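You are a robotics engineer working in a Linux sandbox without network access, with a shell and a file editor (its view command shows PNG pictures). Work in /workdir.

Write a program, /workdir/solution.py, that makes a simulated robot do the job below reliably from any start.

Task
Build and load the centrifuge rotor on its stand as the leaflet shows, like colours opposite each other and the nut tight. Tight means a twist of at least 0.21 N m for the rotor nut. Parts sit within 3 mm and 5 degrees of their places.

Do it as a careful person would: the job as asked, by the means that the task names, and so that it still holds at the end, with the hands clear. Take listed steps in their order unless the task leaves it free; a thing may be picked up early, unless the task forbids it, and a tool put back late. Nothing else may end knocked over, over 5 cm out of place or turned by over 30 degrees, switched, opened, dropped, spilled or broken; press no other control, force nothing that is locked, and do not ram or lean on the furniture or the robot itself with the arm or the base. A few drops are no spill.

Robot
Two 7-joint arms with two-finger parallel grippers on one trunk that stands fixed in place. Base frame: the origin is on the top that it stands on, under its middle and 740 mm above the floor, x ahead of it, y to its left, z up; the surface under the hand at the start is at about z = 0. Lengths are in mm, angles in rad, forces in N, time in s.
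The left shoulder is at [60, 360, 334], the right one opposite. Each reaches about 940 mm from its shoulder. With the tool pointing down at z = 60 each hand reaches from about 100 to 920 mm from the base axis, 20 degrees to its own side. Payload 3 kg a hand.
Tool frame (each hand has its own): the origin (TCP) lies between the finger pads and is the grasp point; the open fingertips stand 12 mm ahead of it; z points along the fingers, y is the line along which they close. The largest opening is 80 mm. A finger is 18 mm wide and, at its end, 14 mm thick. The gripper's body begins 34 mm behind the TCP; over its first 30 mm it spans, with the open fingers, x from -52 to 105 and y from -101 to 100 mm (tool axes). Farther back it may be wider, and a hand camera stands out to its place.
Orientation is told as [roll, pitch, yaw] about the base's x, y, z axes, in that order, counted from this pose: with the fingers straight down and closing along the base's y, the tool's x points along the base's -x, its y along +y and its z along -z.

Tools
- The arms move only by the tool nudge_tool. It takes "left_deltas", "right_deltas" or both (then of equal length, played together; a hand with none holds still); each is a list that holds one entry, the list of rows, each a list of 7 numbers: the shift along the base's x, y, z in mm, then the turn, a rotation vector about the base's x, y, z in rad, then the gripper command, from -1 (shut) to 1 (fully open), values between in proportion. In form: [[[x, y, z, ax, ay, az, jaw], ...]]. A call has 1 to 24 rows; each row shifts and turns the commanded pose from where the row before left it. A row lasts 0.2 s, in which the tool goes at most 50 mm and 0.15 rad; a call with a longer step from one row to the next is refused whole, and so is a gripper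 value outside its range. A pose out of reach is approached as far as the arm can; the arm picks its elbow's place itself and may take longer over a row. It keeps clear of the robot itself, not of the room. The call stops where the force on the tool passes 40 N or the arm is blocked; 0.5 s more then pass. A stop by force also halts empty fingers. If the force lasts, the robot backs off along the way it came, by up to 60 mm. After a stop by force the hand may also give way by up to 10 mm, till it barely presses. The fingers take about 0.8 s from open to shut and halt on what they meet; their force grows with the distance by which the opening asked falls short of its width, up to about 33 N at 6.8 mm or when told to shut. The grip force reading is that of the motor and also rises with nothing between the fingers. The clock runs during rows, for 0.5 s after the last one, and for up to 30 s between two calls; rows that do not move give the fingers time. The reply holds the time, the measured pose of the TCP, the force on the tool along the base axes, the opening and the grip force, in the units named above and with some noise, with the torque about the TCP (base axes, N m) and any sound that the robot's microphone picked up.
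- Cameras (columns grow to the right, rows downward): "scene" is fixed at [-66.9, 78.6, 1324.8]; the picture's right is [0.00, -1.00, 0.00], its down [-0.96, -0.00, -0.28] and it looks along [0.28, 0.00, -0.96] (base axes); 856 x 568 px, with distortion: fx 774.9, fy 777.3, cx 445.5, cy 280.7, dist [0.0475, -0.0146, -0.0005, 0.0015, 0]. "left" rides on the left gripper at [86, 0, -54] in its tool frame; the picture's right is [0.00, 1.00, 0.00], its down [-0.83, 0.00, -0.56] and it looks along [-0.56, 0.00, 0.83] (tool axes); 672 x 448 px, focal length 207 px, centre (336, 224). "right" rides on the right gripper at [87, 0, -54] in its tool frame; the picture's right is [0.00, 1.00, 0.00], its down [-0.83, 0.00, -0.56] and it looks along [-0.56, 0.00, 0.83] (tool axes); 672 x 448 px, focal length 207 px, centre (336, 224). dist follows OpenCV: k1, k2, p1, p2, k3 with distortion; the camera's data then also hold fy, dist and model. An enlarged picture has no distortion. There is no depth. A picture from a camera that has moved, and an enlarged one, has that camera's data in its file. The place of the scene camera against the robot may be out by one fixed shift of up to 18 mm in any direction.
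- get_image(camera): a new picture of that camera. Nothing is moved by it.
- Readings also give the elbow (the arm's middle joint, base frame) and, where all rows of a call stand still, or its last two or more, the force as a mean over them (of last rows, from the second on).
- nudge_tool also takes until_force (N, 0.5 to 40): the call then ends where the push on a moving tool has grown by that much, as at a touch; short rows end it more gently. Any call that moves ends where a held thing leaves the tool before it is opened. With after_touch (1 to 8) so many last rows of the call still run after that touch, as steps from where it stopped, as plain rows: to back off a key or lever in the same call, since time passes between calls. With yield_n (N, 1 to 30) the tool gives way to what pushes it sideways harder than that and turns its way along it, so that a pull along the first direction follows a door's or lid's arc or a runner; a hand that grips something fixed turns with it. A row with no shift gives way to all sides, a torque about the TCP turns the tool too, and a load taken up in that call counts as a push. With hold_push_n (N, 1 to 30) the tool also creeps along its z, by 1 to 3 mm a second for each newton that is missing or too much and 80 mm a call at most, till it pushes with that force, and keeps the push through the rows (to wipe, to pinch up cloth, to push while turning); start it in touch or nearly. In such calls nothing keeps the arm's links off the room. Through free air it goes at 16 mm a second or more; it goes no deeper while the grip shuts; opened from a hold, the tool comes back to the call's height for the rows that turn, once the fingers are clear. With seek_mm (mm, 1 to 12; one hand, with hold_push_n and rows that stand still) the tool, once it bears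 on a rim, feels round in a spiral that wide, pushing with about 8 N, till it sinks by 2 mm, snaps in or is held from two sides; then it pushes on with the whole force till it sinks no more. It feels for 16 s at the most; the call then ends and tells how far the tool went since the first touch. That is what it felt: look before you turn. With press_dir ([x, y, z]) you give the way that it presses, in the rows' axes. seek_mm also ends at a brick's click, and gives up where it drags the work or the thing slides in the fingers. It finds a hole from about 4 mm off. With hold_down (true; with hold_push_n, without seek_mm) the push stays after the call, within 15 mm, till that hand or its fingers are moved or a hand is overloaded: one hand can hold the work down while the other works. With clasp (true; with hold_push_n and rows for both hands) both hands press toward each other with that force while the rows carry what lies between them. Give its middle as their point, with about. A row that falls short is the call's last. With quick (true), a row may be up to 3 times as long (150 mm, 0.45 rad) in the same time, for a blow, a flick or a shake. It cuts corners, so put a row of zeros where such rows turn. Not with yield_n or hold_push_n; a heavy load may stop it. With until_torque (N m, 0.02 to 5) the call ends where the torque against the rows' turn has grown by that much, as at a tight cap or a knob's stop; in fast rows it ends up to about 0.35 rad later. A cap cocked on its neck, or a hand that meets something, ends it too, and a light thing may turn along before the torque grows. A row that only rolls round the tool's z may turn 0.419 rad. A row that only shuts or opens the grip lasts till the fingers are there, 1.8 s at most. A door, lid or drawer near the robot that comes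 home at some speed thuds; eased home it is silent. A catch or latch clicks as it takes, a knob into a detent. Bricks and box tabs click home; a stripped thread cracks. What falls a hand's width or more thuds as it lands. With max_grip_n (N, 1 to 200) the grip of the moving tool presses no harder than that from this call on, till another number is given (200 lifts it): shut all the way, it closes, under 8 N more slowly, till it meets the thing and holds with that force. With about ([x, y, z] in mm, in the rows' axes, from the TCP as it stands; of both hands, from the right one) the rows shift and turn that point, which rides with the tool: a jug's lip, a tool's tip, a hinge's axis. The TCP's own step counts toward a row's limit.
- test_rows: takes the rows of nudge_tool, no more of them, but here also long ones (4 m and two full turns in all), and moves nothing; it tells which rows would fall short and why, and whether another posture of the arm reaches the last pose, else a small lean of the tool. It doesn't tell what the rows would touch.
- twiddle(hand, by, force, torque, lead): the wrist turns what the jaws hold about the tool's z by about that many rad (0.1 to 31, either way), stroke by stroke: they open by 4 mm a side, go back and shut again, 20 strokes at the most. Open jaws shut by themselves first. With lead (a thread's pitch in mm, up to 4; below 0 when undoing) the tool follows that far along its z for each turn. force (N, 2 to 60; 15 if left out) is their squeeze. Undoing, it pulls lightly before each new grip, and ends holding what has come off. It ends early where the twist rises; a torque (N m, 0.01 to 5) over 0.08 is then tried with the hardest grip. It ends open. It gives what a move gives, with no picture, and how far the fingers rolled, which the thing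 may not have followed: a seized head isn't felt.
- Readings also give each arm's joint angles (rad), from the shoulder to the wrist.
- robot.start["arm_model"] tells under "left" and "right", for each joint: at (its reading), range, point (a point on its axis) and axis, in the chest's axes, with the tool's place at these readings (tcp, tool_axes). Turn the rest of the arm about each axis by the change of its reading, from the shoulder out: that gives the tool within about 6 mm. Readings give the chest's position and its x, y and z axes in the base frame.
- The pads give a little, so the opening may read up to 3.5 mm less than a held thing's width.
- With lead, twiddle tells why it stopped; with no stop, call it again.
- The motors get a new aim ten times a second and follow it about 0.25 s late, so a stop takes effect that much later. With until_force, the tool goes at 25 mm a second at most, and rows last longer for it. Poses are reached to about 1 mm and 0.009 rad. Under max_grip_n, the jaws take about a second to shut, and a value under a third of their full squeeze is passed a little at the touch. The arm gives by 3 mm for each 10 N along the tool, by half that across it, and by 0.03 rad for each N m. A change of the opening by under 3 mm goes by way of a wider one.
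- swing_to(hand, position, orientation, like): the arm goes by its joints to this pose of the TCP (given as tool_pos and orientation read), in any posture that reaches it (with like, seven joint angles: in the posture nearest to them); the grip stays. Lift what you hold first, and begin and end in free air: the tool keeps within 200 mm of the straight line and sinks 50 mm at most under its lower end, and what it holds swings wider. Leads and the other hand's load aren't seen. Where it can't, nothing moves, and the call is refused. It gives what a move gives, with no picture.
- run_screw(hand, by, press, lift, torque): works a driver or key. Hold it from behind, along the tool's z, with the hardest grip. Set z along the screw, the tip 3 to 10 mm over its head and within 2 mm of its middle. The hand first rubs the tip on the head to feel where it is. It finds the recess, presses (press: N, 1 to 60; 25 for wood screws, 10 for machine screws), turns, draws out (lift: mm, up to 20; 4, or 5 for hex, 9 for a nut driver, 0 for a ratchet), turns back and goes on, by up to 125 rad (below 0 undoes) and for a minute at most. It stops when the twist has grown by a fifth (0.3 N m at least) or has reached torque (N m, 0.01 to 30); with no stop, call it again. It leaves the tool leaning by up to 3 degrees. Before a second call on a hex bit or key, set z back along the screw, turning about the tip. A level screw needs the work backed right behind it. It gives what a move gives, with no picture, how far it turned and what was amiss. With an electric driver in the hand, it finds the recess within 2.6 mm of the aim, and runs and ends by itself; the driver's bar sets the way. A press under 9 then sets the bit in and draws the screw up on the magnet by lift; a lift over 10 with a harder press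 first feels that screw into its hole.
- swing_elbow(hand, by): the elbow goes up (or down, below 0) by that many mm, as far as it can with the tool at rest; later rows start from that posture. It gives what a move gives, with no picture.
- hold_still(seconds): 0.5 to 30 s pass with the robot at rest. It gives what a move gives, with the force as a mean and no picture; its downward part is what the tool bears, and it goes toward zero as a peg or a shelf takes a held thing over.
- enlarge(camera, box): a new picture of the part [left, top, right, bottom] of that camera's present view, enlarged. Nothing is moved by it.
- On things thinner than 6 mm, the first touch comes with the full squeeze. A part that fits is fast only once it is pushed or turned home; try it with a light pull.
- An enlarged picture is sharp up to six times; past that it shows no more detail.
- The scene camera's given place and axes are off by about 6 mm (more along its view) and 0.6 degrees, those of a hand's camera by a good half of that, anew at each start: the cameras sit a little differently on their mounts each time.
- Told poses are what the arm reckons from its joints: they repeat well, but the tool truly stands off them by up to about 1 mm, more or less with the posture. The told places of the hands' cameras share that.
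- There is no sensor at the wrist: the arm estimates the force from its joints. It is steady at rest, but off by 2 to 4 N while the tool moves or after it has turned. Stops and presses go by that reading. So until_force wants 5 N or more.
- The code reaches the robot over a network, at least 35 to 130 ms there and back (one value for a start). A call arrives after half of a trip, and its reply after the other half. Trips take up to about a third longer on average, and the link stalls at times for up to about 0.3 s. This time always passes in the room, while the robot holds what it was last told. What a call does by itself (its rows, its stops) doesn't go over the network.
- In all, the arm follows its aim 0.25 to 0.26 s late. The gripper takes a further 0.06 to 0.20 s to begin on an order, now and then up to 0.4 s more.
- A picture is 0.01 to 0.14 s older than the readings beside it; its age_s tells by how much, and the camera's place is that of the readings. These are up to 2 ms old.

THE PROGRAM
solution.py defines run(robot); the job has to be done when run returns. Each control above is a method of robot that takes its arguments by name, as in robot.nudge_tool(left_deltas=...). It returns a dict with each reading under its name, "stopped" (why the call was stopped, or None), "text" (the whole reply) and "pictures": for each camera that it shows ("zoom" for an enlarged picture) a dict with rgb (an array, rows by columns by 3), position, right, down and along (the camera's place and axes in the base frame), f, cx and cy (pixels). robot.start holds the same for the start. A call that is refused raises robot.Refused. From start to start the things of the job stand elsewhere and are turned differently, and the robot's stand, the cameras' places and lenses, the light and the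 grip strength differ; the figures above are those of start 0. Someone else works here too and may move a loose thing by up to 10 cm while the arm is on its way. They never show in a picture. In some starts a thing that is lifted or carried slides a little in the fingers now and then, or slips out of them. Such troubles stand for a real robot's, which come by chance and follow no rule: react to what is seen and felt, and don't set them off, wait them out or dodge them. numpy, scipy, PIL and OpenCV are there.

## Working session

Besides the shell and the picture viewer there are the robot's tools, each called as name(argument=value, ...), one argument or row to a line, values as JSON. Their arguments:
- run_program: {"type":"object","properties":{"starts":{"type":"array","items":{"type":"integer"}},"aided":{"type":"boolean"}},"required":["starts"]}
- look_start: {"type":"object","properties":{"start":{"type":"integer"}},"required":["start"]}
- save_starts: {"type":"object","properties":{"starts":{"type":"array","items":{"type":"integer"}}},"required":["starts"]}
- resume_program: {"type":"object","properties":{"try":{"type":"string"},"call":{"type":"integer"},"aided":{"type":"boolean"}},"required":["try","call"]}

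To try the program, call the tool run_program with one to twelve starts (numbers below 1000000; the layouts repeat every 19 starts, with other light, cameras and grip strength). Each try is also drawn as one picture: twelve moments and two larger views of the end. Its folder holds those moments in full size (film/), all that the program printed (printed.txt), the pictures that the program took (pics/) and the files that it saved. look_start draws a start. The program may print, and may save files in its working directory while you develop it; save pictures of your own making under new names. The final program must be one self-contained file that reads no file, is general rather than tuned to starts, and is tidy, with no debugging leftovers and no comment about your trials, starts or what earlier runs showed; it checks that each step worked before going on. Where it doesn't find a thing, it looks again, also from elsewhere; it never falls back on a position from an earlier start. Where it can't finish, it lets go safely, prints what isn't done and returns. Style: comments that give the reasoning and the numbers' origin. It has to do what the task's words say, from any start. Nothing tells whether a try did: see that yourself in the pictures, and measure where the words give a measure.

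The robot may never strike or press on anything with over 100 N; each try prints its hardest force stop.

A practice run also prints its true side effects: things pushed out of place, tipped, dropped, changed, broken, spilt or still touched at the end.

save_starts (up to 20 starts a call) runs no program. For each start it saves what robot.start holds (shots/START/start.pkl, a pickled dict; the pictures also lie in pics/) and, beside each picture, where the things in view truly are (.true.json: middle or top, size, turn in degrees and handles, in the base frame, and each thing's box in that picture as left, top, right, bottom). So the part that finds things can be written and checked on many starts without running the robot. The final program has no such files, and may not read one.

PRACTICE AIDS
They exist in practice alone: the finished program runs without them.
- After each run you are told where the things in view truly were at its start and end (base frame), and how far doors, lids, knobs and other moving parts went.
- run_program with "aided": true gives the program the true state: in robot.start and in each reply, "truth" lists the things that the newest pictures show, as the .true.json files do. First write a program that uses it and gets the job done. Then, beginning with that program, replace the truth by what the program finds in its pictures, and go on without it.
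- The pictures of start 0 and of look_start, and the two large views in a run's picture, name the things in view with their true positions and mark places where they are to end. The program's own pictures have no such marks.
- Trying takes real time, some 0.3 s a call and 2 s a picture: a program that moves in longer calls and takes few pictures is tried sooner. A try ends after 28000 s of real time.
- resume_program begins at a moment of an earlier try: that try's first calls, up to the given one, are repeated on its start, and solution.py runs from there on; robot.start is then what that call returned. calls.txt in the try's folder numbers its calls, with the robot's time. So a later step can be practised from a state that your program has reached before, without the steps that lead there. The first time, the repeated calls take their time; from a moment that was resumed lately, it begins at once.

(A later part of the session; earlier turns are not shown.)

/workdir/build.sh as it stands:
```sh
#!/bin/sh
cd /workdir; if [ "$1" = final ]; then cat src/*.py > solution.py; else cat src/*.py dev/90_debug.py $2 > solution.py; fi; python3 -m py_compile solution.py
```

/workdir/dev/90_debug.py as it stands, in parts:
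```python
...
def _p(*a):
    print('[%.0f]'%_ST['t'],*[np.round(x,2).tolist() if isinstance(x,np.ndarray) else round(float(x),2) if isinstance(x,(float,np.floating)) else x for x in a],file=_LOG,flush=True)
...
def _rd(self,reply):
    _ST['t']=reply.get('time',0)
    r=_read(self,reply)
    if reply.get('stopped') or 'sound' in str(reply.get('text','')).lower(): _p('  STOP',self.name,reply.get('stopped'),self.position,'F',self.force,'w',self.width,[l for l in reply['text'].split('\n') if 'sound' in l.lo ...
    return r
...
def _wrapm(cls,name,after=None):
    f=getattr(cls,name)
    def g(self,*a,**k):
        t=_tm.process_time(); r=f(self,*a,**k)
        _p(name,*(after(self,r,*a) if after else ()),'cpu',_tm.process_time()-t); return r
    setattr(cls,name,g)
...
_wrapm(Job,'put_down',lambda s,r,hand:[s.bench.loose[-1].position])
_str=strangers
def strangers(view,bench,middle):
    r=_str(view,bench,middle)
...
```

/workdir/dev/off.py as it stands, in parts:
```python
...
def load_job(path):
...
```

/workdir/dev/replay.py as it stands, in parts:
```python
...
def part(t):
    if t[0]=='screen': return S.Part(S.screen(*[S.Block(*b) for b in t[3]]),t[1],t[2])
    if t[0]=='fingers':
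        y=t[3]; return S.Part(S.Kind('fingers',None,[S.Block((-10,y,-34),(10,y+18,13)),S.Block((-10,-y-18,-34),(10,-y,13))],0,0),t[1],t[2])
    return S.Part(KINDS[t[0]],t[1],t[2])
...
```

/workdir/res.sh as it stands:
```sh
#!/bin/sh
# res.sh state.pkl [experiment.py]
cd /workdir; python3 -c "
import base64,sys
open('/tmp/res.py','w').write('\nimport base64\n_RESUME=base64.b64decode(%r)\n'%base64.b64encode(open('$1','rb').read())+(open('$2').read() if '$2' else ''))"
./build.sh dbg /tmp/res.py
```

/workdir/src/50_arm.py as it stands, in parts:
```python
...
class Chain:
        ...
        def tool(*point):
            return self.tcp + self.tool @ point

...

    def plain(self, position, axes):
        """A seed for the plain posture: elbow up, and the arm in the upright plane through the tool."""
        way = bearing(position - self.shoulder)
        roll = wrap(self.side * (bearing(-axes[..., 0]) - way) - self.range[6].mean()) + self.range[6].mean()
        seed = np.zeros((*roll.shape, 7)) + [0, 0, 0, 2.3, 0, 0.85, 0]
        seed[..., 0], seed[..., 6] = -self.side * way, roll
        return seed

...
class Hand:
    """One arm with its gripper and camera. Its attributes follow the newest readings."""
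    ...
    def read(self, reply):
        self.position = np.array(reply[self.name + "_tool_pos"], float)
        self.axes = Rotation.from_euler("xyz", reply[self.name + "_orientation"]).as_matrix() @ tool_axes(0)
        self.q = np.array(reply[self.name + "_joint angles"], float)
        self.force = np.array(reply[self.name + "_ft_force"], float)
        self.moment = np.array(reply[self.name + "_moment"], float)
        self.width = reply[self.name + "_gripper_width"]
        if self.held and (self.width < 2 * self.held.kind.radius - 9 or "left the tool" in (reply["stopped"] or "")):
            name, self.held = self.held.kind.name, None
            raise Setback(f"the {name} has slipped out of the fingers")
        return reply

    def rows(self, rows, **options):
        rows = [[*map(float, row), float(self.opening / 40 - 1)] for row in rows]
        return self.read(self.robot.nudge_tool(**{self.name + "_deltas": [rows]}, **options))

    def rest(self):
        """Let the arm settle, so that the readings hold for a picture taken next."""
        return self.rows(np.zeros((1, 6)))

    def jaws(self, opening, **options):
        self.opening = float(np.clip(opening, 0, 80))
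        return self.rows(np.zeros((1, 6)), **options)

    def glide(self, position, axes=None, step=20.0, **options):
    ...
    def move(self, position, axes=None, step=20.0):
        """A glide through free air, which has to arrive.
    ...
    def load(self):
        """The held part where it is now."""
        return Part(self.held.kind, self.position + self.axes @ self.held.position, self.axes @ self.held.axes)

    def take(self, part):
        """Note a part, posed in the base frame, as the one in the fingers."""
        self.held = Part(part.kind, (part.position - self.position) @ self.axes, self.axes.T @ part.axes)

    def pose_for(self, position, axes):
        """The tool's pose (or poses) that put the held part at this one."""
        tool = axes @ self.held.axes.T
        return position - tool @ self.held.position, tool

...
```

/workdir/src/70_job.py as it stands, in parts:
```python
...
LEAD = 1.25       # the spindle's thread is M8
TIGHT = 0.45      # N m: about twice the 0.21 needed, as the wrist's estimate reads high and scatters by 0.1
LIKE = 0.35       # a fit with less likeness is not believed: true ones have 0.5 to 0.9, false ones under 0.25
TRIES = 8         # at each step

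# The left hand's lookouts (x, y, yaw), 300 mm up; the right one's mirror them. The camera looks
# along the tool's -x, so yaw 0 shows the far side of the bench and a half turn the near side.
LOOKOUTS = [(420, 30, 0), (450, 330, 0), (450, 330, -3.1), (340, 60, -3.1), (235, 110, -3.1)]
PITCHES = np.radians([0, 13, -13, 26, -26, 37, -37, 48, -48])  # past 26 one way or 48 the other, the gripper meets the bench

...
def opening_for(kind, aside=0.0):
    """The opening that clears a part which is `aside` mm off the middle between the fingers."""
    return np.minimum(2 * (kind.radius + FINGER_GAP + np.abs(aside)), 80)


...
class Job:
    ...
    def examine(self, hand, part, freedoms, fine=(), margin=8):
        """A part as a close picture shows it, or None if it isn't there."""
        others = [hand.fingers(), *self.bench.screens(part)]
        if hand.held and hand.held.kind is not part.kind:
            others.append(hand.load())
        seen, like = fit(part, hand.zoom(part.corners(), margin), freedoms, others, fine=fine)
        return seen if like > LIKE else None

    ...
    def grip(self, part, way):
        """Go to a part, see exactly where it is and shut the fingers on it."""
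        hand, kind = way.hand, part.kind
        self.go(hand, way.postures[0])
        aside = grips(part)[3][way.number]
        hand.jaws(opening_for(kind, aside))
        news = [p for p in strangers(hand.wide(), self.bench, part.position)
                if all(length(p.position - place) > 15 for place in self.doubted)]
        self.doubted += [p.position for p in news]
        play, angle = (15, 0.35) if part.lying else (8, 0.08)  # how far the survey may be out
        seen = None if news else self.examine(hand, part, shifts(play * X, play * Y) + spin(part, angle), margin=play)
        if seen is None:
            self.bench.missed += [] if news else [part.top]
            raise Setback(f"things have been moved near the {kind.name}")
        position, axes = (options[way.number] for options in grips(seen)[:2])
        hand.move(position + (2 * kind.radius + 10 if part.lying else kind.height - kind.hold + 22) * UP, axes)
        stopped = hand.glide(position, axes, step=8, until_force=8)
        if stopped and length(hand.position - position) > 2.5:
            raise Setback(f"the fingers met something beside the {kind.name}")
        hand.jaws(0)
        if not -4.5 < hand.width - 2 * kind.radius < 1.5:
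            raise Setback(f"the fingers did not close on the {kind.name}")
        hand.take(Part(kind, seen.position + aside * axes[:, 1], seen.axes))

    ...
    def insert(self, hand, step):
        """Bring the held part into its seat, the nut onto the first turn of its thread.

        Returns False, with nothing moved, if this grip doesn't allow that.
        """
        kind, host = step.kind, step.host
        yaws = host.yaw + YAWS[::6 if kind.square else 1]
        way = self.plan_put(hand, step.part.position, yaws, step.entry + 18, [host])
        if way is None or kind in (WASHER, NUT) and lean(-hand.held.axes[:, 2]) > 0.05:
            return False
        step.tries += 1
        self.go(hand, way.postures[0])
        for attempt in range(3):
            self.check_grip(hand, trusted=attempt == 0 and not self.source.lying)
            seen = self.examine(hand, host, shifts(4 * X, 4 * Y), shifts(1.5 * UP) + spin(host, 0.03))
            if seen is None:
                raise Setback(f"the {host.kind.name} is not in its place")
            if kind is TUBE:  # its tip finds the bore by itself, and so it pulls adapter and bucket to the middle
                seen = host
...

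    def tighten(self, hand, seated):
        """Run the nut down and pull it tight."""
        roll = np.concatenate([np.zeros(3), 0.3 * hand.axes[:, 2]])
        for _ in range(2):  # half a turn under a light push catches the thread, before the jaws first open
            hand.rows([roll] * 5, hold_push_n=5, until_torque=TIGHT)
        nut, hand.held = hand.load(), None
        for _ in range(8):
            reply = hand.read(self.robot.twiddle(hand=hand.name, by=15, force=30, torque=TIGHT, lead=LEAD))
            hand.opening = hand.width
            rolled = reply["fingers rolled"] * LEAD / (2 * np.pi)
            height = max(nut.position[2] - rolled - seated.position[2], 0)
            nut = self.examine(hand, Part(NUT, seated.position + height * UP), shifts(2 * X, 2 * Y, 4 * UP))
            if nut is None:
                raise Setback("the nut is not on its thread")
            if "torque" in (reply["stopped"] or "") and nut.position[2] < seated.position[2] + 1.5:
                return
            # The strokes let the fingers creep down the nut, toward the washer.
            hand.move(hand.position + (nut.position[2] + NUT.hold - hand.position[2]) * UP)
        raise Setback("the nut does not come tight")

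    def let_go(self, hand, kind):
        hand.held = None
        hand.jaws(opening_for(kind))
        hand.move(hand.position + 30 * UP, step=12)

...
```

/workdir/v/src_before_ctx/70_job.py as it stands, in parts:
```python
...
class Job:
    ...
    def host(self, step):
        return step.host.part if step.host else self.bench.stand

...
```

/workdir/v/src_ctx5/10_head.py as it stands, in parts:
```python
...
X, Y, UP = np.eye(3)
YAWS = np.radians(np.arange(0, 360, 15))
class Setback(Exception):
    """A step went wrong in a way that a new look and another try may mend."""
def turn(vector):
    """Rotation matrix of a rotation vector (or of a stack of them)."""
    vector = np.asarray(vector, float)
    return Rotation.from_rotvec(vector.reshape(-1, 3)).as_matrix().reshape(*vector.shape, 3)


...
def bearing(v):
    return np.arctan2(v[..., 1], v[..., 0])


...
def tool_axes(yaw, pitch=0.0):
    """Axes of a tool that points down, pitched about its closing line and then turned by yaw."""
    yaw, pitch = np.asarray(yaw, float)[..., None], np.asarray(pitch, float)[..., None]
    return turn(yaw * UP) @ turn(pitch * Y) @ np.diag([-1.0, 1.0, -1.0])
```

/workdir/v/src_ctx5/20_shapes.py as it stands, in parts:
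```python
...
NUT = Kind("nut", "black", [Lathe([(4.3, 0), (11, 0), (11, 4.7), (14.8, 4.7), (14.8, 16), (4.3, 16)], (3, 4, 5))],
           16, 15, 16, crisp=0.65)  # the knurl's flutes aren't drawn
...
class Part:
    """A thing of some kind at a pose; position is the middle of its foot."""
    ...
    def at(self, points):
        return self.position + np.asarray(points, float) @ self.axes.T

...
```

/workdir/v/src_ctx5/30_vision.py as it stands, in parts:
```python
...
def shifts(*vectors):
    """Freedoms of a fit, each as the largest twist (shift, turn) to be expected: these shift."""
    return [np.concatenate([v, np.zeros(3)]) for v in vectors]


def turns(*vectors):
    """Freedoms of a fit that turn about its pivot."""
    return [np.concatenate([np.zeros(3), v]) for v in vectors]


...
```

```bash
cd /workdir && cat /tmp/exp.py; ls /tmp/*.py; for r in 036 037 038; do echo == $r; cat runs/${r}_start53/printed.txt | cut -c1-260 | tail -30; done
```

```text
def _T(job,h,full=False):
    r=job.robot.get_image(camera=h.name); T=r.get('truth') or []
    T=T.get('things',T) if isinstance(T,dict) else T
    if full: print([t for t in T if t['name']=='rotor nut'])
    return [(t['name'][6:],t['yaw']) for t in T if t['name'] in('rotor nut','rotor stand')]
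def _roll(h,a,n,**o):
    y=bearing(h.axes[:,1]); r=h.rows([[0,0,0,*(a/n*h.axes[:,2])]]*n,**o)
    return 'went %.2f Mz %.2f w %.1f g %.1f%s'%(-wrap(bearing(h.axes[:,1])-y),h.moment[2],h.width,r[h.name+'_grasp_force'],' STOP' if r['stopped'] else '')
def _experiment(job):
    h=job.hands[1]; print(_T(job,h,True),h.q[6],h.position); p=np.array([315,-10,151.5])
    def back():
        h.jaws(45); h.glide(p,tool_axes(2.6),step=20); h.move(p,tool_axes(2.6))
    back()
    for th in (0.05,0.1,0.15,0.2,0.3): print('air',th,_roll(h,0.4,4,until_torque=th))
    for i in range(2):
        back(); h.jaws(0,max_grip_n=5); h.rest(); print('run',_roll(h,2.9,10),_T(job,h))
    for g in (5,8,12,16,200):
        back(); h.jaws(0,max_grip_n=g); h.rest(); print('grip',g,_roll(h,0.8,8),_T(job,h))
        for i in range(4): print('   ',_roll(h,0.2,2))
        print(_T(job,h))
    for th in (0.2,0.3,0.4,0.5,0.6):
        back(); h.jaws(0); h.rest(); print('th',th,_roll(h,0.8,8,until_torque=th),_T(job,h))
/tmp/c.py
/tmp/e1.py
/tmp/exp.py
/tmp/exp2.py
/tmp/exp_drop.py
/tmp/p1.py
/tmp/p2.py
/tmp/p3.py
/tmp/p4.py
/tmp/p5.py
/tmp/p6.py
/tmp/p7.py
/tmp/p8.py
/tmp/q.py
/tmp/res.py
/tmp/t1.py
/tmp/t2.py
/tmp/t3.py
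/tmp/t4.py
/tmp/t5.py
/tmp/t6.py
/tmp/t7.py
== 036
== 037
start [('rotor yoke', [315.0, -10.0, 114.0], -90.0), ('rotor nut', [315.0, -10.0, 145.0], 59.0), ('rotor stand', [315.0, -10.0, 73.0], -90.0)]
['time: 402.9', 'right_tool_pos: [315.4, -10.2, 151.7]', 'right_orientation: [0.01, 0.009, -0.574]', 'right_ft_force: [-5.0, 0.4, 3.6]', 'right_mean force: [-4.68, 0.31, 3.63]', 'right_moment: [-0.38, -0.36, -0.02]', 'right_gripper_width: 44.5', 'right_grasp_f
tw [('rotor yoke', [315.0, -10.0, 114.0], -90.0), ('rotor nut', [315.0, -10.0, 144.0], -169.0), ('rotor stand', [315.0, -10.0, 73.0], -90.0)]
['time: 431.3', 'right_tool_pos: [315.2, -10.6, 152.5]', 'right_orientation: [-0.004, -0.021, 1.726]', 'right_ft_force: [0.7, -0.9, 0.1]', 'right_mean force: [-0.38, -1.17, 0.09]', 'right_moment: [0.2, 0.06, -0.05]', 'right_gripper_width: 44.5', 'right_grasp_f
tw [('rotor yoke', [315.0, -10.0, 114.0], -90.0), ('rotor nut', [315.0, -10.0, 144.0], 70.0), ('rotor stand', [315.0, -10.0, 73.0], -90.0)]
['time: 452.0', 'right_tool_pos: [314.1, -12.4, 152.1]', 'right_orientation: [0.007, -0.014, 0.887]', 'right_ft_force: [-1.1, -0.9, 1.6]', 'right_mean force: [-1.69, -0.77, 1.39]', 'right_moment: [-0.09, -0.14, 0.02]', 'right_gripper_width: 45.6', 'right_grasp
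tw [('rotor yoke', [315.0, -10.0, 114.0], -90.0), ('rotor nut', [315.0, -10.0, 144.0], 64.0), ('rotor stand', [315.0, -10.0, 73.0], -90.0)]
  yaw 2.458 Mz 0.01 w 45.6 grip 0.1 F [-1.4 -0.7  1.8] None
  yaw 2.458 Mz 0.02 w 28.6 grip 21.3 F [-2.   1.9  1.3] None
  yaw 2.437 Mz 0.03 w 28.6 grip 20.6 F [-2.2  1.1  1.3] None
  yaw 2.410 Mz 0.13 w 28.6 grip 20.7 F [-5.7  0.6  3.7] None
  yaw 2.381 Mz 0.16 w 28.6 grip 20.9 F [-4.3  2.7  1.4] None
  yaw 2.349 Mz 0.09 w 28.9 grip 20.9 F [-5.   3.5  0.9] None
  yaw 2.321 Mz 0.16 w 28.9 grip 21.5 F [-5.6  1.5  2.3] None
  yaw 2.288 Mz 0.24 w 29.2 grip 21.1 F [-4.6  0.7  1.9] None
  yaw 2.260 Mz 0.16 w 29.2 grip 21.1 F [-5.9  1.2  1.1] None
  yaw 2.227 Mz 0.19 w 29.2 grip 21.1 F [-4.7  2.2  1.3] None
pulled [('rotor yoke', [315.0, -10.0, 114.0], -90.0), ('rotor nut', [315.0, -10.0, 144.0], 63.0), ('rotor stand', [315.0, -10.0, 73.0], -90.0)]
  yaw 2.173 Mz 0.05 w 29.2 grip 20.6 F [-7.5  1.8  1.5] None
  yaw 2.107 Mz 0.09 w 29.2 grip 20.9 F [-7.   4.2  2.7] None
  yaw 2.044 Mz 0.17 w 29.2 grip 21.3 F [-5.5  2.6  1.7] None
  yaw 1.981 Mz -0.09 w 28.9 grip 20.5 F [-8.8  2.   3.1] None
pulled [('rotor yoke', [315.0, -10.0, 114.0], -90.0), ('rotor nut', [315.0, -10.0, 144.0], 63.0), ('rotor stand', [315.0, -10.0, 73.0], -90.0)]
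== 038
[('nut', 95.0), ('stand', -90.0)]
grip 8 went 0.80 Mz 0.10 w 28.9 g 7.1 [('nut', 90.0), ('stand', -90.0)]
    went 0.20 Mz 0.27 w 29.6 g 7.3
    went 0.20 Mz 0.04 w 29.6 g 7.9
    went 0.19 Mz 0.34 w 29.2 g 7.2
    went 0.20 Mz 0.29 w 29.9 g 8.4
[('nut', 86.0), ('stand', -90.0)]
grip 12 went 0.80 Mz 0.22 w 29.6 g 12.2 [('nut', 80.0), ('stand', -90.0)]
    went 0.19 Mz 0.14 w 29.2 g 11.4
    went 0.21 Mz 0.27 w 29.6 g 13.0
    went 0.20 Mz 0.17 w 29.2 g 11.6
    went 0.20 Mz 0.38 w 29.2 g 12.5
[('nut', 79.0), ('stand', -90.0)]
grip 16 went 0.79 Mz 0.19 w 29.6 g 15.4 [('nut', 78.0), ('stand', -90.0)]
    went 0.20 Mz 0.40 w 28.9 g 13.7
    went 0.20 Mz 0.28 w 29.6 g 15.9
    went 0.20 Mz 0.18 w 29.2 g 15.1
    went 0.20 Mz 0.19 w 29.2 g 14.7
[('nut', 77.0), ('stand', -90.0)]
grip 200 went 0.80 Mz 0.34 w 29.6 g 21.4 [('nut', 72.0), ('stand', -90.0)]
    went 0.20 Mz 0.02 w 29.2 g 21.1
    went 0.19 Mz 0.45 w 29.2 g 21.4
    went 0.20 Mz 0.22 w 29.6 g 21.0
    went 0.21 Mz 0.25 w 28.9 g 21.1
[('nut', 70.0), ('stand', -90.0)]
th 0.2 went 0.08 Mz 0.17 w 28.6 g 21.0 STOP [('nut', 69.0), ('stand', -90.0)]
th 0.3 went 0.11 Mz 0.25 w 28.9 g 21.0 STOP [('nut', 69.0), ('stand', -90.0)]
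th 0.4 went 0.79 Mz 0.11 w 29.2 g 20.9 [('nut', 69.0), ('stand', -90.0)]
th 0.5 went 0.79 Mz 0.30 w 29.2 g 21.1 [('nut', 67.0), ('stand', -90.0)]
th 0.6 went 0.79 Mz 0.25 w 29.2 g 20.5 [('nut', 67.0), ('stand', -90.0)]
```

```bash
cd /workdir && cut -c1-220 runs/036_start53/log.txt | tail -70; grep -n "" runs/036_start53/calls.txt | sed -n 160,200p | cut -c1-200
```

```text
[161] STEP 1 washer call 2
[161] plan_pick washer [86.99, 17.4, 0.0] right yaw -135.0 lean 26.0 cost 17.41 [0.16, 0.6, 1.07, 2.55, -0.46, 0.78, -2.26] cpu 4.22
[172]   fit 1 washer 0.71 top [85.96, 16.64, 8.0] d [-1.03, -0.77, 0.0] turn [0.0, 0.0, 0.0]
[174]   glide right at [100.2, 3.2, 32.6] miss [0.8, -0.0, -0.13] rot [-0.01, 0.01, -0.1] F [2.3, 0.7, -0.8] w 79.9
[175]   glide right at [99.2, 3.1, 16.8] miss [-0.2, -0.1, 0.57] rot [-0.01, 0.01, -0.1] F [2.4, 1.5, -1.6] w 79.9
[178]   glide right at [99.3, 2.9, 61.9] miss [0.2, -0.2, 0.2] rot 0 F [0.6, 1.0, -1.1] w 33.0
[178] plan_put held [7.58, 0.14, 14.89] right yaw -134.68 lean 26.01 cost 0.52 [0.93, 0.14, -0.01, 2.27, 0.06, 1.18, -3.05] cpu 0.06
[178] plan_put held [7.58, 0.14, 14.89] right yaw -104.59 lean 26.01 cost 2.65 [1.27, 0.7, -0.0, 1.73, -0.02, 1.17, -3.17] cpu 0.06
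[186]   fit 2 washer 0.5 top [229.94, 182.82, 53.17] d [0.07, -0.02, 1.87] turn [0.0, 0.0, 0.0]
[186]   fit 3 washer 0.68 top [229.24, 180.51, 52.69] d [-0.64, -2.33, -0.61] turn [-0.26, 0.07, 0.0]
[186] check_grip held [5.64, 0.12, 16.51] tilt 25.74 cpu 0.45
[188]   glide right at [230.4, 185.2, 51.3] miss [-0.01, 0.15, -1.02] rot [0.09, -0.18, 0.38] F [0.6, 1.0, -2.1] w 33.0
[190]   glide right at [230.8, 185.5, 16.9] miss [0.39, 0.45, 1.58] rot [-0.04, -0.2, -0.11] F [-0.9, 0.5, 2.1] w 33.0
[193]   glide right at [230.8, 184.8, 46.1] miss [-0.1, -0.5, 0.5] rot 0 F [-0.5, 0.4, 0.0] w 50.0
[193] put_down [230.0, 183.0, 0.0] cpu 0.79
[193] plan_pick washer [230.0, 183.0, 0.0] right yaw 75.0 lean 0.0 cost 0.0 [1.27, 0.52, 0.0, 2.14, -0.0, 0.48, -0.04] cpu 1.51
[202]   fit 4 washer 0.71 top [230.67, 184.9, 8.0] d [0.67, 1.9, 0.0] turn [0.0, 0.0, 0.0]
[204]   glide right at [231.1, 184.5, 30.5] miss [0.43, -0.4, 0.5] rot [0.08, -0.14, 0.0] F [-1.4, -2.9, 2.4] w 50.0
[206]   glide right at [230.4, 184.3, 13.2] miss [-0.27, -0.6, -0.3] rot [0.1, 0.39, 0.0] F [0.3, 0.9, -0.8] w 50.0
[209]   glide right at [230.3, 185.0, 57.6] miss [-0.1, 0.7, -0.6] rot 0 F [-0.5, 0.9, -0.8] w 33.3
[209] plan_put held [-0.65, -0.2, 13.2] right yaw 59.91 lean 0.4 cost 0.01 [0.94, -0.07, -0.0, 2.61, 0.01, 0.6, -0.12] cpu 0.05
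[212]   fit 5 washer 0.48 top [314.76, -9.76, 171.64] d [-0.05, 0.03, 2.04] turn [0.0, 0.0, 0.0]
[212]   fit 6 washer 0.51 top [314.97, -9.36, 171.32] d [0.16, 0.43, -0.28] turn [0.33, -0.19, -0.0]
[212] check_grip held [-0.65, -0.15, 13.16] tilt 0.4 cpu 0.51
[212]   fit 7 yoke 0.61 top [315.55, -9.59, 127.48] d [0.31, 0.18, -0.52] turn [0.0, 0.0, 0.35]
[215]   glide right at [315.2, -10.3, 168.6] miss [0.02, -0.18, -0.04] rot [0.06, 0.1, 0.13] F [-1.6, 0.4, -0.3] w 33.3
[216]   glide right at [316.0, -10.2, 164.8] miss [0.82, -0.08, 0.16] rot [0.01, -0.33, -0.16] F [0.0, 1.1, -0.9] w 33.3
[217]   glide right at [314.5, -9.9, 161.9] miss [-0.68, 0.22, 0.26] rot [-0.01, 0.21, -0.16] F [-0.5, -0.3, -1.7] w 33.3
[219]   glide right at [315.0, -10.2, 141.1] miss [0.5, -0.3, 1.46] rot 0 F [0.9, -0.2, 5.0] w 33.3
[222]   glide right at [315.0, -10.4, 169.2] miss [0.0, -0.2, -1.8] rot 0 F [0.1, 1.0, 1.6] w 50.3
[222]   fit 8 washer 0.69 top [315.4, -9.64, 135.99] d [0.17, 0.13, -0.01] turn [0.0, 0.0, 0.0]
[222] STEP 2 nut call 43
[222] plan_pick nut [138.85, 117.92, 0.0] right yaw 90.0 lean 0.0 cost 1.19 [0.52, 0.54, 0.78, 2.38, -0.83, 0.51, 0.42] cpu 2.72
[239]   fit 9 nut 0.8 top [137.87, 117.56, 16.0] d [-0.99, -0.37, 0.0] turn [0.0, 0.0, 0.0]
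[241]   glide right at [137.2, 118.0, 37.3] miss [-0.67, 0.44, -0.7] rot [0.11, -0.29, 0.01] F [1.1, -0.2, 0.7] w 46.2
[242]   glide right at [137.9, 117.4, 16.3] miss [0.03, -0.16, 0.3] rot [-0.0, 0.23, 0.01] F [-0.7, 0.8, 0.4] w 46.2
[246]   glide right at [137.8, 117.0, 61.0] miss [-0.2, -0.4, -0.2] rot 0 F [0.2, 0.9, -0.7] w 29.2
[246] plan_put held [-0.16, 0.07, 16.2] right yaw 59.92 lean 0.23 cost 0.54 [0.94, -0.08, -0.0, 2.61, 0.01, 0.61, -0.11] cpu 0.04
[249]   fit 10 nut 0.7 top [315.24, -10.34, 179.62] d [0.07, -0.04, 1.72] turn [0.0, 0.0, 0.0]
[249]   fit 11 nut 0.71 top [315.47, -9.89, 179.29] d [0.31, 0.4, -0.61] turn [0.4, -0.23, -0.0]
[249] check_grip held [-0.16, -0.02, 16.48] tilt 0.23 cpu 0.42
[249]   fit 12 yoke 0.61 top [315.49, -9.87, 127.52] d [0.25, -0.11, -0.48] turn [0.0, 0.0, 0.35]
[252]   glide right at [315.5, -9.4, 172.0] miss [0.05, 0.63, 0.0] rot [-0.07, -0.36, 0.23] F [0.1, 1.0, -0.7] w 29.2
[252]   glide right at [315.6, -10.0, 168.2] miss [0.15, 0.03, 0.2] rot [-0.01, 0.21, -0.4] F [0.4, 1.3, 1.0] w 29.2
[254]   glide right at [315.3, -10.1, 164.9] miss [-0.15, -0.07, -0.1] rot [-0.01, 0.21, 0.12] F [0.3, 2.2, -0.5] w 29.2
[255]   STOP right stopped in row 4 (right hand): the force on the tool changed by as much as was asked; the commanded pose now lies on the row's line, as far along as the tool got [315.1, -10.1, 159.8] F [-0.7, -1.1, 1.
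[255]   glide right at [315.1, -10.1, 159.8] miss [-0.2, 0.0, 0.3] rot 0 F [-0.7, -1.1, 1.0] w 29.2
[320]   fit 13 nut 0.74 top [315.03, -9.91, 155.86] d [-0.2, -0.14, 0.02] turn [0.0, 0.0, 0.0]
[321]   glide right at [315.2, -10.1, 155.7] miss [0.0, 0.0, -0.16] rot 0 F [-4.5, -0.7, 2.3] w 45.2
[382]   fit 14 nut 0.77 top [315.12, -10.06, 152.83] d [-0.12, -0.29, -0.05] turn [0.0, 0.0, 0.0]
[384]   glide right at [314.4, -10.3, 153.0] miss [0.1, 0.1, 0.17] rot 0 F [-3.4, -0.2, 1.6] w 45.6
[447]   fit 15 nut 0.72 top [314.95, -9.95, 151.72] d [-0.28, -0.19, -0.28] turn [0.0, 0.0, 0.0]
[449]   glide right at [314.8, -10.3, 152.5] miss [0.0, 0.0, 0.78] rot 0 F [-1.3, -2.2, 1.7] w 44.2
[518]   fit 16 nut 0.78 top [314.62, -10.61, 151.47] d [-0.61, -0.85, -0.53] turn [0.0, 0.0, 0.0]
[519]   glide right at [316.0, -10.7, 151.8] miss [-0.1, 0.0, 0.33] rot 0 F [-5.3, -0.7, 4.3] w 45.6
[580]   STOP right the twist at the wrist rose to the torque asked for [314.8, -10.4, 153.6] F [0.4, -1.3, 1.1] w 44.5 []
[580]   fit 17 nut 0.76 top [314.92, -10.14, 151.37] d [-0.31, -0.37, -0.63] turn [0.0, 0.0, 0.0]
[583]   glide right at [314.8, -10.2, 183.8] miss [0.0, 0.2, 0.2] rot 0 F [-1.0, -0.7, 0.4] w 46.2
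[583]   fit 18 nut 0.76 top [314.49, -11.0, 152.41] d [-0.74, -1.23, 0.41] turn [0.0, 0.0, 0.0]
160:160 245.5 s nudge_tool
161:161 247.5 s swing_to
162:162 248.7 s swing_to
163:163 249.4 s nudge_tool
164:164 249.5 s enlarge
165:165 250.0 s enlarge
166:166 251.5 s nudge_tool
167:167 252.5 s nudge_tool
168:168 253.5 s nudge_tool
169:169 254.9 s nudge_tool
170:170 256.5 s nudge_tool
171:171 257.7 s nudge_tool
172:172 319.9 s twiddle
173:173 320.0 s enlarge
174:174 321.2 s nudge_tool
175:175 382.2 s twiddle
176:176 382.2 s enlarge
177:177 383.6 s nudge_tool
178:178 447.4 s twiddle
179:179 447.4 s enlarge
180:180 448.7 s nudge_tool
181:181 517.8 s twiddle
182:182 517.8 s enlarge
183:183 519.2 s nudge_tool
184:184 579.8 s twiddle
185:185 579.9 s enlarge
186:186 581.5 s nudge_tool
187:187 582.9 s nudge_tool
188:188 583.0 s enlarge
```

```bash
cd /workdir && grep STOP runs/038_start53/log.txt | cut -c1-260 | head -3; grep -B2 -A6 "STOP" runs/031_start48/log.txt | grep -A8 -B4 -i "40 N\|passed\|limit" | cut -c1-300 | head -30; python3 - <<'E'
exec(open('/workdir/dev/off.py').read())
job=load_job('runs/036_start53/state_043.pkl')
for h in job.hands: print(h.name,h.chain.axis[6]@h.chain.tool[:,2],h.chain.range[6])
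E
```

```text
[515]   STOP right stopped in row 3 (right hand): the torque grew by the amount asked; the commanded pose is now the measured one [315.8, -10.9, 152.0] F [-2.4, -1.1, -0.4] w 28.6 []
[515] PRINT th 0.2 went 0.08 Mz 0.17 w 28.6 g 21.0 STOP [('nut', 69.0), ('stand', -90.0)]
[521]   STOP right stopped in row 3 (right hand): the torque grew by the amount asked; the commanded pose is now the measured one [314.8, -10.3, 150.8] F [1.2, -0.1, 1.3] w 28.9 []
[426]   glide right at [364.0, 89.2, 166.3] miss [0.11, 0.44, 0.64] rot [0.18, 0.16, 0.19] F [-0.6, 2.6, 0.3] w 28.5
[427]   STOP right stopped in row 4 (right hand): the force on the tool changed by as much as was asked; the commanded pose now lies on the row's line, as far along as the tool got [364.7, 89.5, 159.6] F [1.1, -0.3, 0.9] w 28.5 []
[427]   glide right at [364.7, 89.5, 159.6] miss [0.7, 0.3, -1.2] rot 0 F [1.1, -0.3, 0.9] w 28.5
[432]   STOP right stopped in row 2 (right hand): it sank and bears again, or is held from two sides; the commanded pose is now the measured one [364.7, 89.5, 159.6] F [1.1, 1.2, -0.4] w 28.5 []
[436]   STOP right stopped in row 5 (right hand): the force on the tool passed its limit at 44 N (the readings are from after the stop); the commanded pose is now the measured one [365.1, 90.0, 158.8] F [4.5, 1.7, 2.9] w 28.5 []
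[496]   fit 33 nut 0.75 top [365.49, 89.28, 155.47] d [0.25, -0.99, 0.64] turn [0.0, 0.0, 0.0]
[498]   glide right at [364.3, 90.1, 155.5] miss [-0.4, 0.1, 0.03] rot 0 F [4.3, 0.9, 0.4] w 44.5
[560]   fit 34 nut 0.77 top [365.24, 89.49, 152.79] d [-0.0, -0.78, 0.3] turn [0.0, 0.0, 0.0]
[562]   glide right at [364.8, 89.6, 152.3] miss [0.0, 0.2, -0.49] rot 0 F [4.6, 1.2, 0.4] w 44.5
[598]   STOP right the twist at the wrist rose to the torque asked for [364.8, 89.2, 151.4] F [1.1, -0.1, 1.3] w 44.5 []
[598]   fit 35 nut 0.78 top [364.96, 90.02, 151.43] d [-0.28, -0.26, -0.57] turn [0.0, 0.0, 0.0]
[601]   glide right at [364.5, 89.1, 180.9] miss [-0.3, -0.1, -0.4] rot 0 F [0.4, -1.0, 0.1] w 45.6
[601]   fit 36 nut 0.81 top [364.98, 89.86, 151.72] d [-0.26, -0.42, -0.28] turn [0.0, 0.0, 0.0]
left -0.9999999999999997 [-3.64774  2.07694]
right 0.9999999999999997 [-3.64774  2.07694]
```

```bash
cd /workdir && cp -r src v/src_ctx6 && python3 - <<'E'
import re
p='src/70_job.py'; s=open(p).read()
old=s[s.index("    def tighten(self, hand, seated):"):s.index("    def let_go(self, hand, kind):")]
new='''    def stroke(self, hand, angle, torque, **options):
        """Grip the nut, turn it down its thread and open again. Tells whether the twist grew by `torque`."""
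        hand.shut_on(NUT)
        angle = min(angle, hand.chain.roll_left(hand.q) - ROLL_SPARE)
        row = np.array([0, 0, -LEAD / (2 * np.pi), 0, 0, -1]) * angle / 24
        stopped = hand.rows([row] * 24, until_torque=torque, **options)["stopped"]
        hand.jaws(opening_for(NUT))
        return "torque" in (stopped or "")

    def tighten(self, hand, seated):
        """Run the nut down and pull it tight. The hand comes holding it on the thread, and ends open."""
        nut, hand.held = hand.load(), None
        wound_back = tool_axes(bearing(hand.axes[:, 1]) - np.pi / 2 + STROKE + ROLL_SPARE - hand.chain.roll_left(hand.q))
        for _ in range(26):  # twice the strokes that the 8 mm of thread take
            catching = nut.position[2] > seated.position[2] + 6  # a light push helps the first turn to take
            felt = self.stroke(hand, STROKE, 0.2, **({"hold_push_n": 5} if catching else {}))
            seen = self.examine(hand, nut, shifts(2 * X, 2 * Y, 3 * UP))
            if seen is None:
                raise Setback("the nut is not on its thread")
            nut = Part(NUT, [*seated.position[:2], seen.position[2]])
            hand.move(nut.at(NUT.hold * UP), wound_back)
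            if felt and nut.position[2] < seated.position[2] + 1.5:
                break
        else:
            raise Setback("the nut does not run down")
        for torque in PULLS:
            if self.stroke(hand, 1.2, torque):  # the nut takes about 0.55 N m a radian once it bears
                return
            hand.move(nut.at(NUT.hold * UP), wound_back)
        raise Setback("the nut does not come tight")

'''
s=s.replace(old,new)
s=s.replace('''TIGHT = 0.45      # N m: about twice the 0.21 needed, as the wrist's estimate reads high and scatters by 0.1
''','''STROKE = 3.0      # the wrist's turn on the nut; under half a turn, as a glide goes back the short way round
ROLL_SPARE = 0.4  # kept from the wrist's stop, near which the other joints take over and pull the tool aside
''')
s=s.replace('''TRIES = 8         # at each step
''','''TRIES = 8         # at each step

# The last pull on the nut, in N m, is about twice the 0.21 asked for. A weak grip slips before
# that, having given all it can: the lesser pulls then tell whether that was enough.
PULLS = (0.4, 0.3, 0.24)
''')
s=s.replace('''        hand.jaws(0)
        if not -4.5 < hand.width - 2 * kind.radius < 1.5:
            raise Setback(f"the fingers did not close on the {kind.name}")
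        hand.take(''','''        hand.shut_on(kind)
        hand.take(''')
s=s.replace('''        yaws = host.yaw + YAWS[::6 if kind.square else 1]
''','''        yaws = host.yaw + YAWS[::6 if kind.square else 1]
        if kind is NUT:  # the wrist needs room for a whole stroke, to have the nut on before the jaws first open
            seeds = hand.chain.plain(*hand.pose_for(step.part.position, turn(np.outer(yaws, UP))))
            yaws = yaws[hand.chain.roll_left(seeds) > STROKE + ROLL_SPARE]
''')
open(p,'w').write(s)
p='src/50_arm.py'; s=open(p).read()
s=s.replace('''    def plain(self, position, axes):
''','''    def roll_left(self, q):
        """How far the last joint can still turn the tool clockwise, as seen from behind it."""
        return self.range[6, 1] - q[..., 6] if self.axis[6] @ self.tool[:, 2] > 0 else q[..., 6] - self.range[6, 0]

    def plain(self, position, axes):
''')
s=s.replace('''    def jaws(self, opening, **options):
        self.opening = float(np.clip(opening, 0, 80))
        return self.rows(np.zeros((1, 6)), **options)
''','''    def jaws(self, opening):
        self.opening = float(np.clip(opening, 0, 80))
        self.rest()

    def shut_on(self, kind):
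        """Shut the fingers on a part's top round. The pads give, so the opening reads up to 3.5 mm less."""
        self.jaws(0)
        if not -4.5 < self.width - 2 * kind.radius < 1.5:
            raise Setback(f"the fingers did not close on the {kind.name}")
''')
s=s.replace('''        self.force = np.array(reply[self.name + "_ft_force"], float)
        self.moment = np.array(reply[self.name + "_moment"], float)
''','')
open(p,'w').write(s)
p='dev/90_debug.py'; s=open(p).read()
s=s.replace('''    _ST['t']=reply.get('time',0)
''','''    _ST['t']=reply.get('time',0); self.force=np.array(reply[self.name+'_ft_force']); self.moment=np.array(reply[self.name+'_moment']); self.gf=reply[self.name+'_grasp_force']
''')
s=s.replace('''_str=strangers
''','''_wrapm(Job,'stroke',lambda s,r,hand,a,t:[a,t,r,hand.q])
_rows=Hand.rows
def _rw(self,rows,**o):
    r=_rows(self,rows,**o)
    if 'until_torque' in o: _p('  roll',self.position,'F',self.force,'grip',self.gf,'w',self.width)
    return r
Hand.rows=_rw
_tighten=Job.tighten
def _tg(self,hand,seated):
    _tighten(self,hand,seated)
    st=self.bench.stand; seen=self.examine(hand,st,shifts(5*X,5*Y)+turns(0.06*UP))
    _p('  NOTE stand',None if seen is None else (seen.position-st.position).round(2),None if seen is None else np.degrees(seen.yaw-st.yaw))
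Job.tighten=_tg
_str=strangers
''')
open(p,'w').write(s)
E
./build.sh
```

```text
(no output)
```

```bash
cd /workdir && ./res.sh runs/031_start53/state_103.pkl
```

```text
(no output)
```

resume_program(
  try="031_start53",
  call=103,
)

```text
start 53: the program ran to its end; ended at 880 s after 449 calls; force stops 0; side effects: none; picture: runs/039_start53/film.png
truly, at the start (base frame, mm): rotor yoke middle [305.0, 163.0, 14.0], turned -90.0 degrees; clamp washer middle [86.0, 16.0, 4.0], turned 13.0 degrees; rotor bucket middle [80.0, -135.0, 43.0], turned 157.0 degrees; tube adapter middle [268.0, -167.0, 23.0], turned -161.0 degrees; rotor bucket middle [268.0, -382.0, 43.0], turned -124.0 degrees; tube adapter middle [159.0, -83.0, 23.0], turned 38.0 degrees; rotor bucket middle [364.0, -169.0, 43.0], turned -142.0 degrees; tube adapter middle [312.0, -274.0, 23.0], turned -161.0 degrees; rotor bucket middle [495.0, -237.0, 43.0], turned -86.0 degrees; tube adapter middle [202.0, -224.0, 23.0], turned -42.0 degrees; purple-capped tube middle [392.0, 294.0, 64.0], turned -98.0 degrees; purple-capped tube middle [398.0, 342.0, 64.0], turned -98.0 degrees; rotor nut middle [138.0, 118.0, 8.0], turned 125.0 degrees; leaflet middle [579.0, 34.0, 133.0], turned -90.0 degrees; carton of wipes middle [595.0, -390.0, 38.0], turned -90.0 degrees; carton of seals middle [480.0, -395.0, 20.0], turned -90.0 degrees
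truly, at the end (base frame, mm): rotor yoke middle [315.0, -10.0, 114.0], turned -90.0 degrees; clamp washer middle [315.0, -10.0, 132.0], turned 10.0 degrees; rotor bucket middle [315.0, 53.0, 80.0], turned -113.0 degrees; tube adapter middle [315.0, 54.0, 111.0], turned -113.0 degrees; rotor bucket middle [316.0, -73.0, 80.0], turned 175.0 degrees; tube adapter middle [379.0, -11.0, 111.0], turned 173.0 degrees; rotor bucket middle [378.0, -10.0, 80.0], turned -157.0 degrees; tube adapter middle [315.0, -73.0, 111.0], turned -131.0 degrees; rotor bucket middle [252.0, -9.0, 80.0], turned -56.0 degrees; tube adapter middle [253.0, -9.0, 111.0], turned 18.0 degrees; purple-capped tube middle [316.0, 54.0, 103.0], turned -98.0 degrees; purple-capped tube middle [315.0, -72.0, 103.0], turned -113.0 degrees; rotor nut middle [315.0, -10.0, 144.0], turned 144.0 degrees
Setback at the red adapter: things have been moved near the red adapter.
left 0
```

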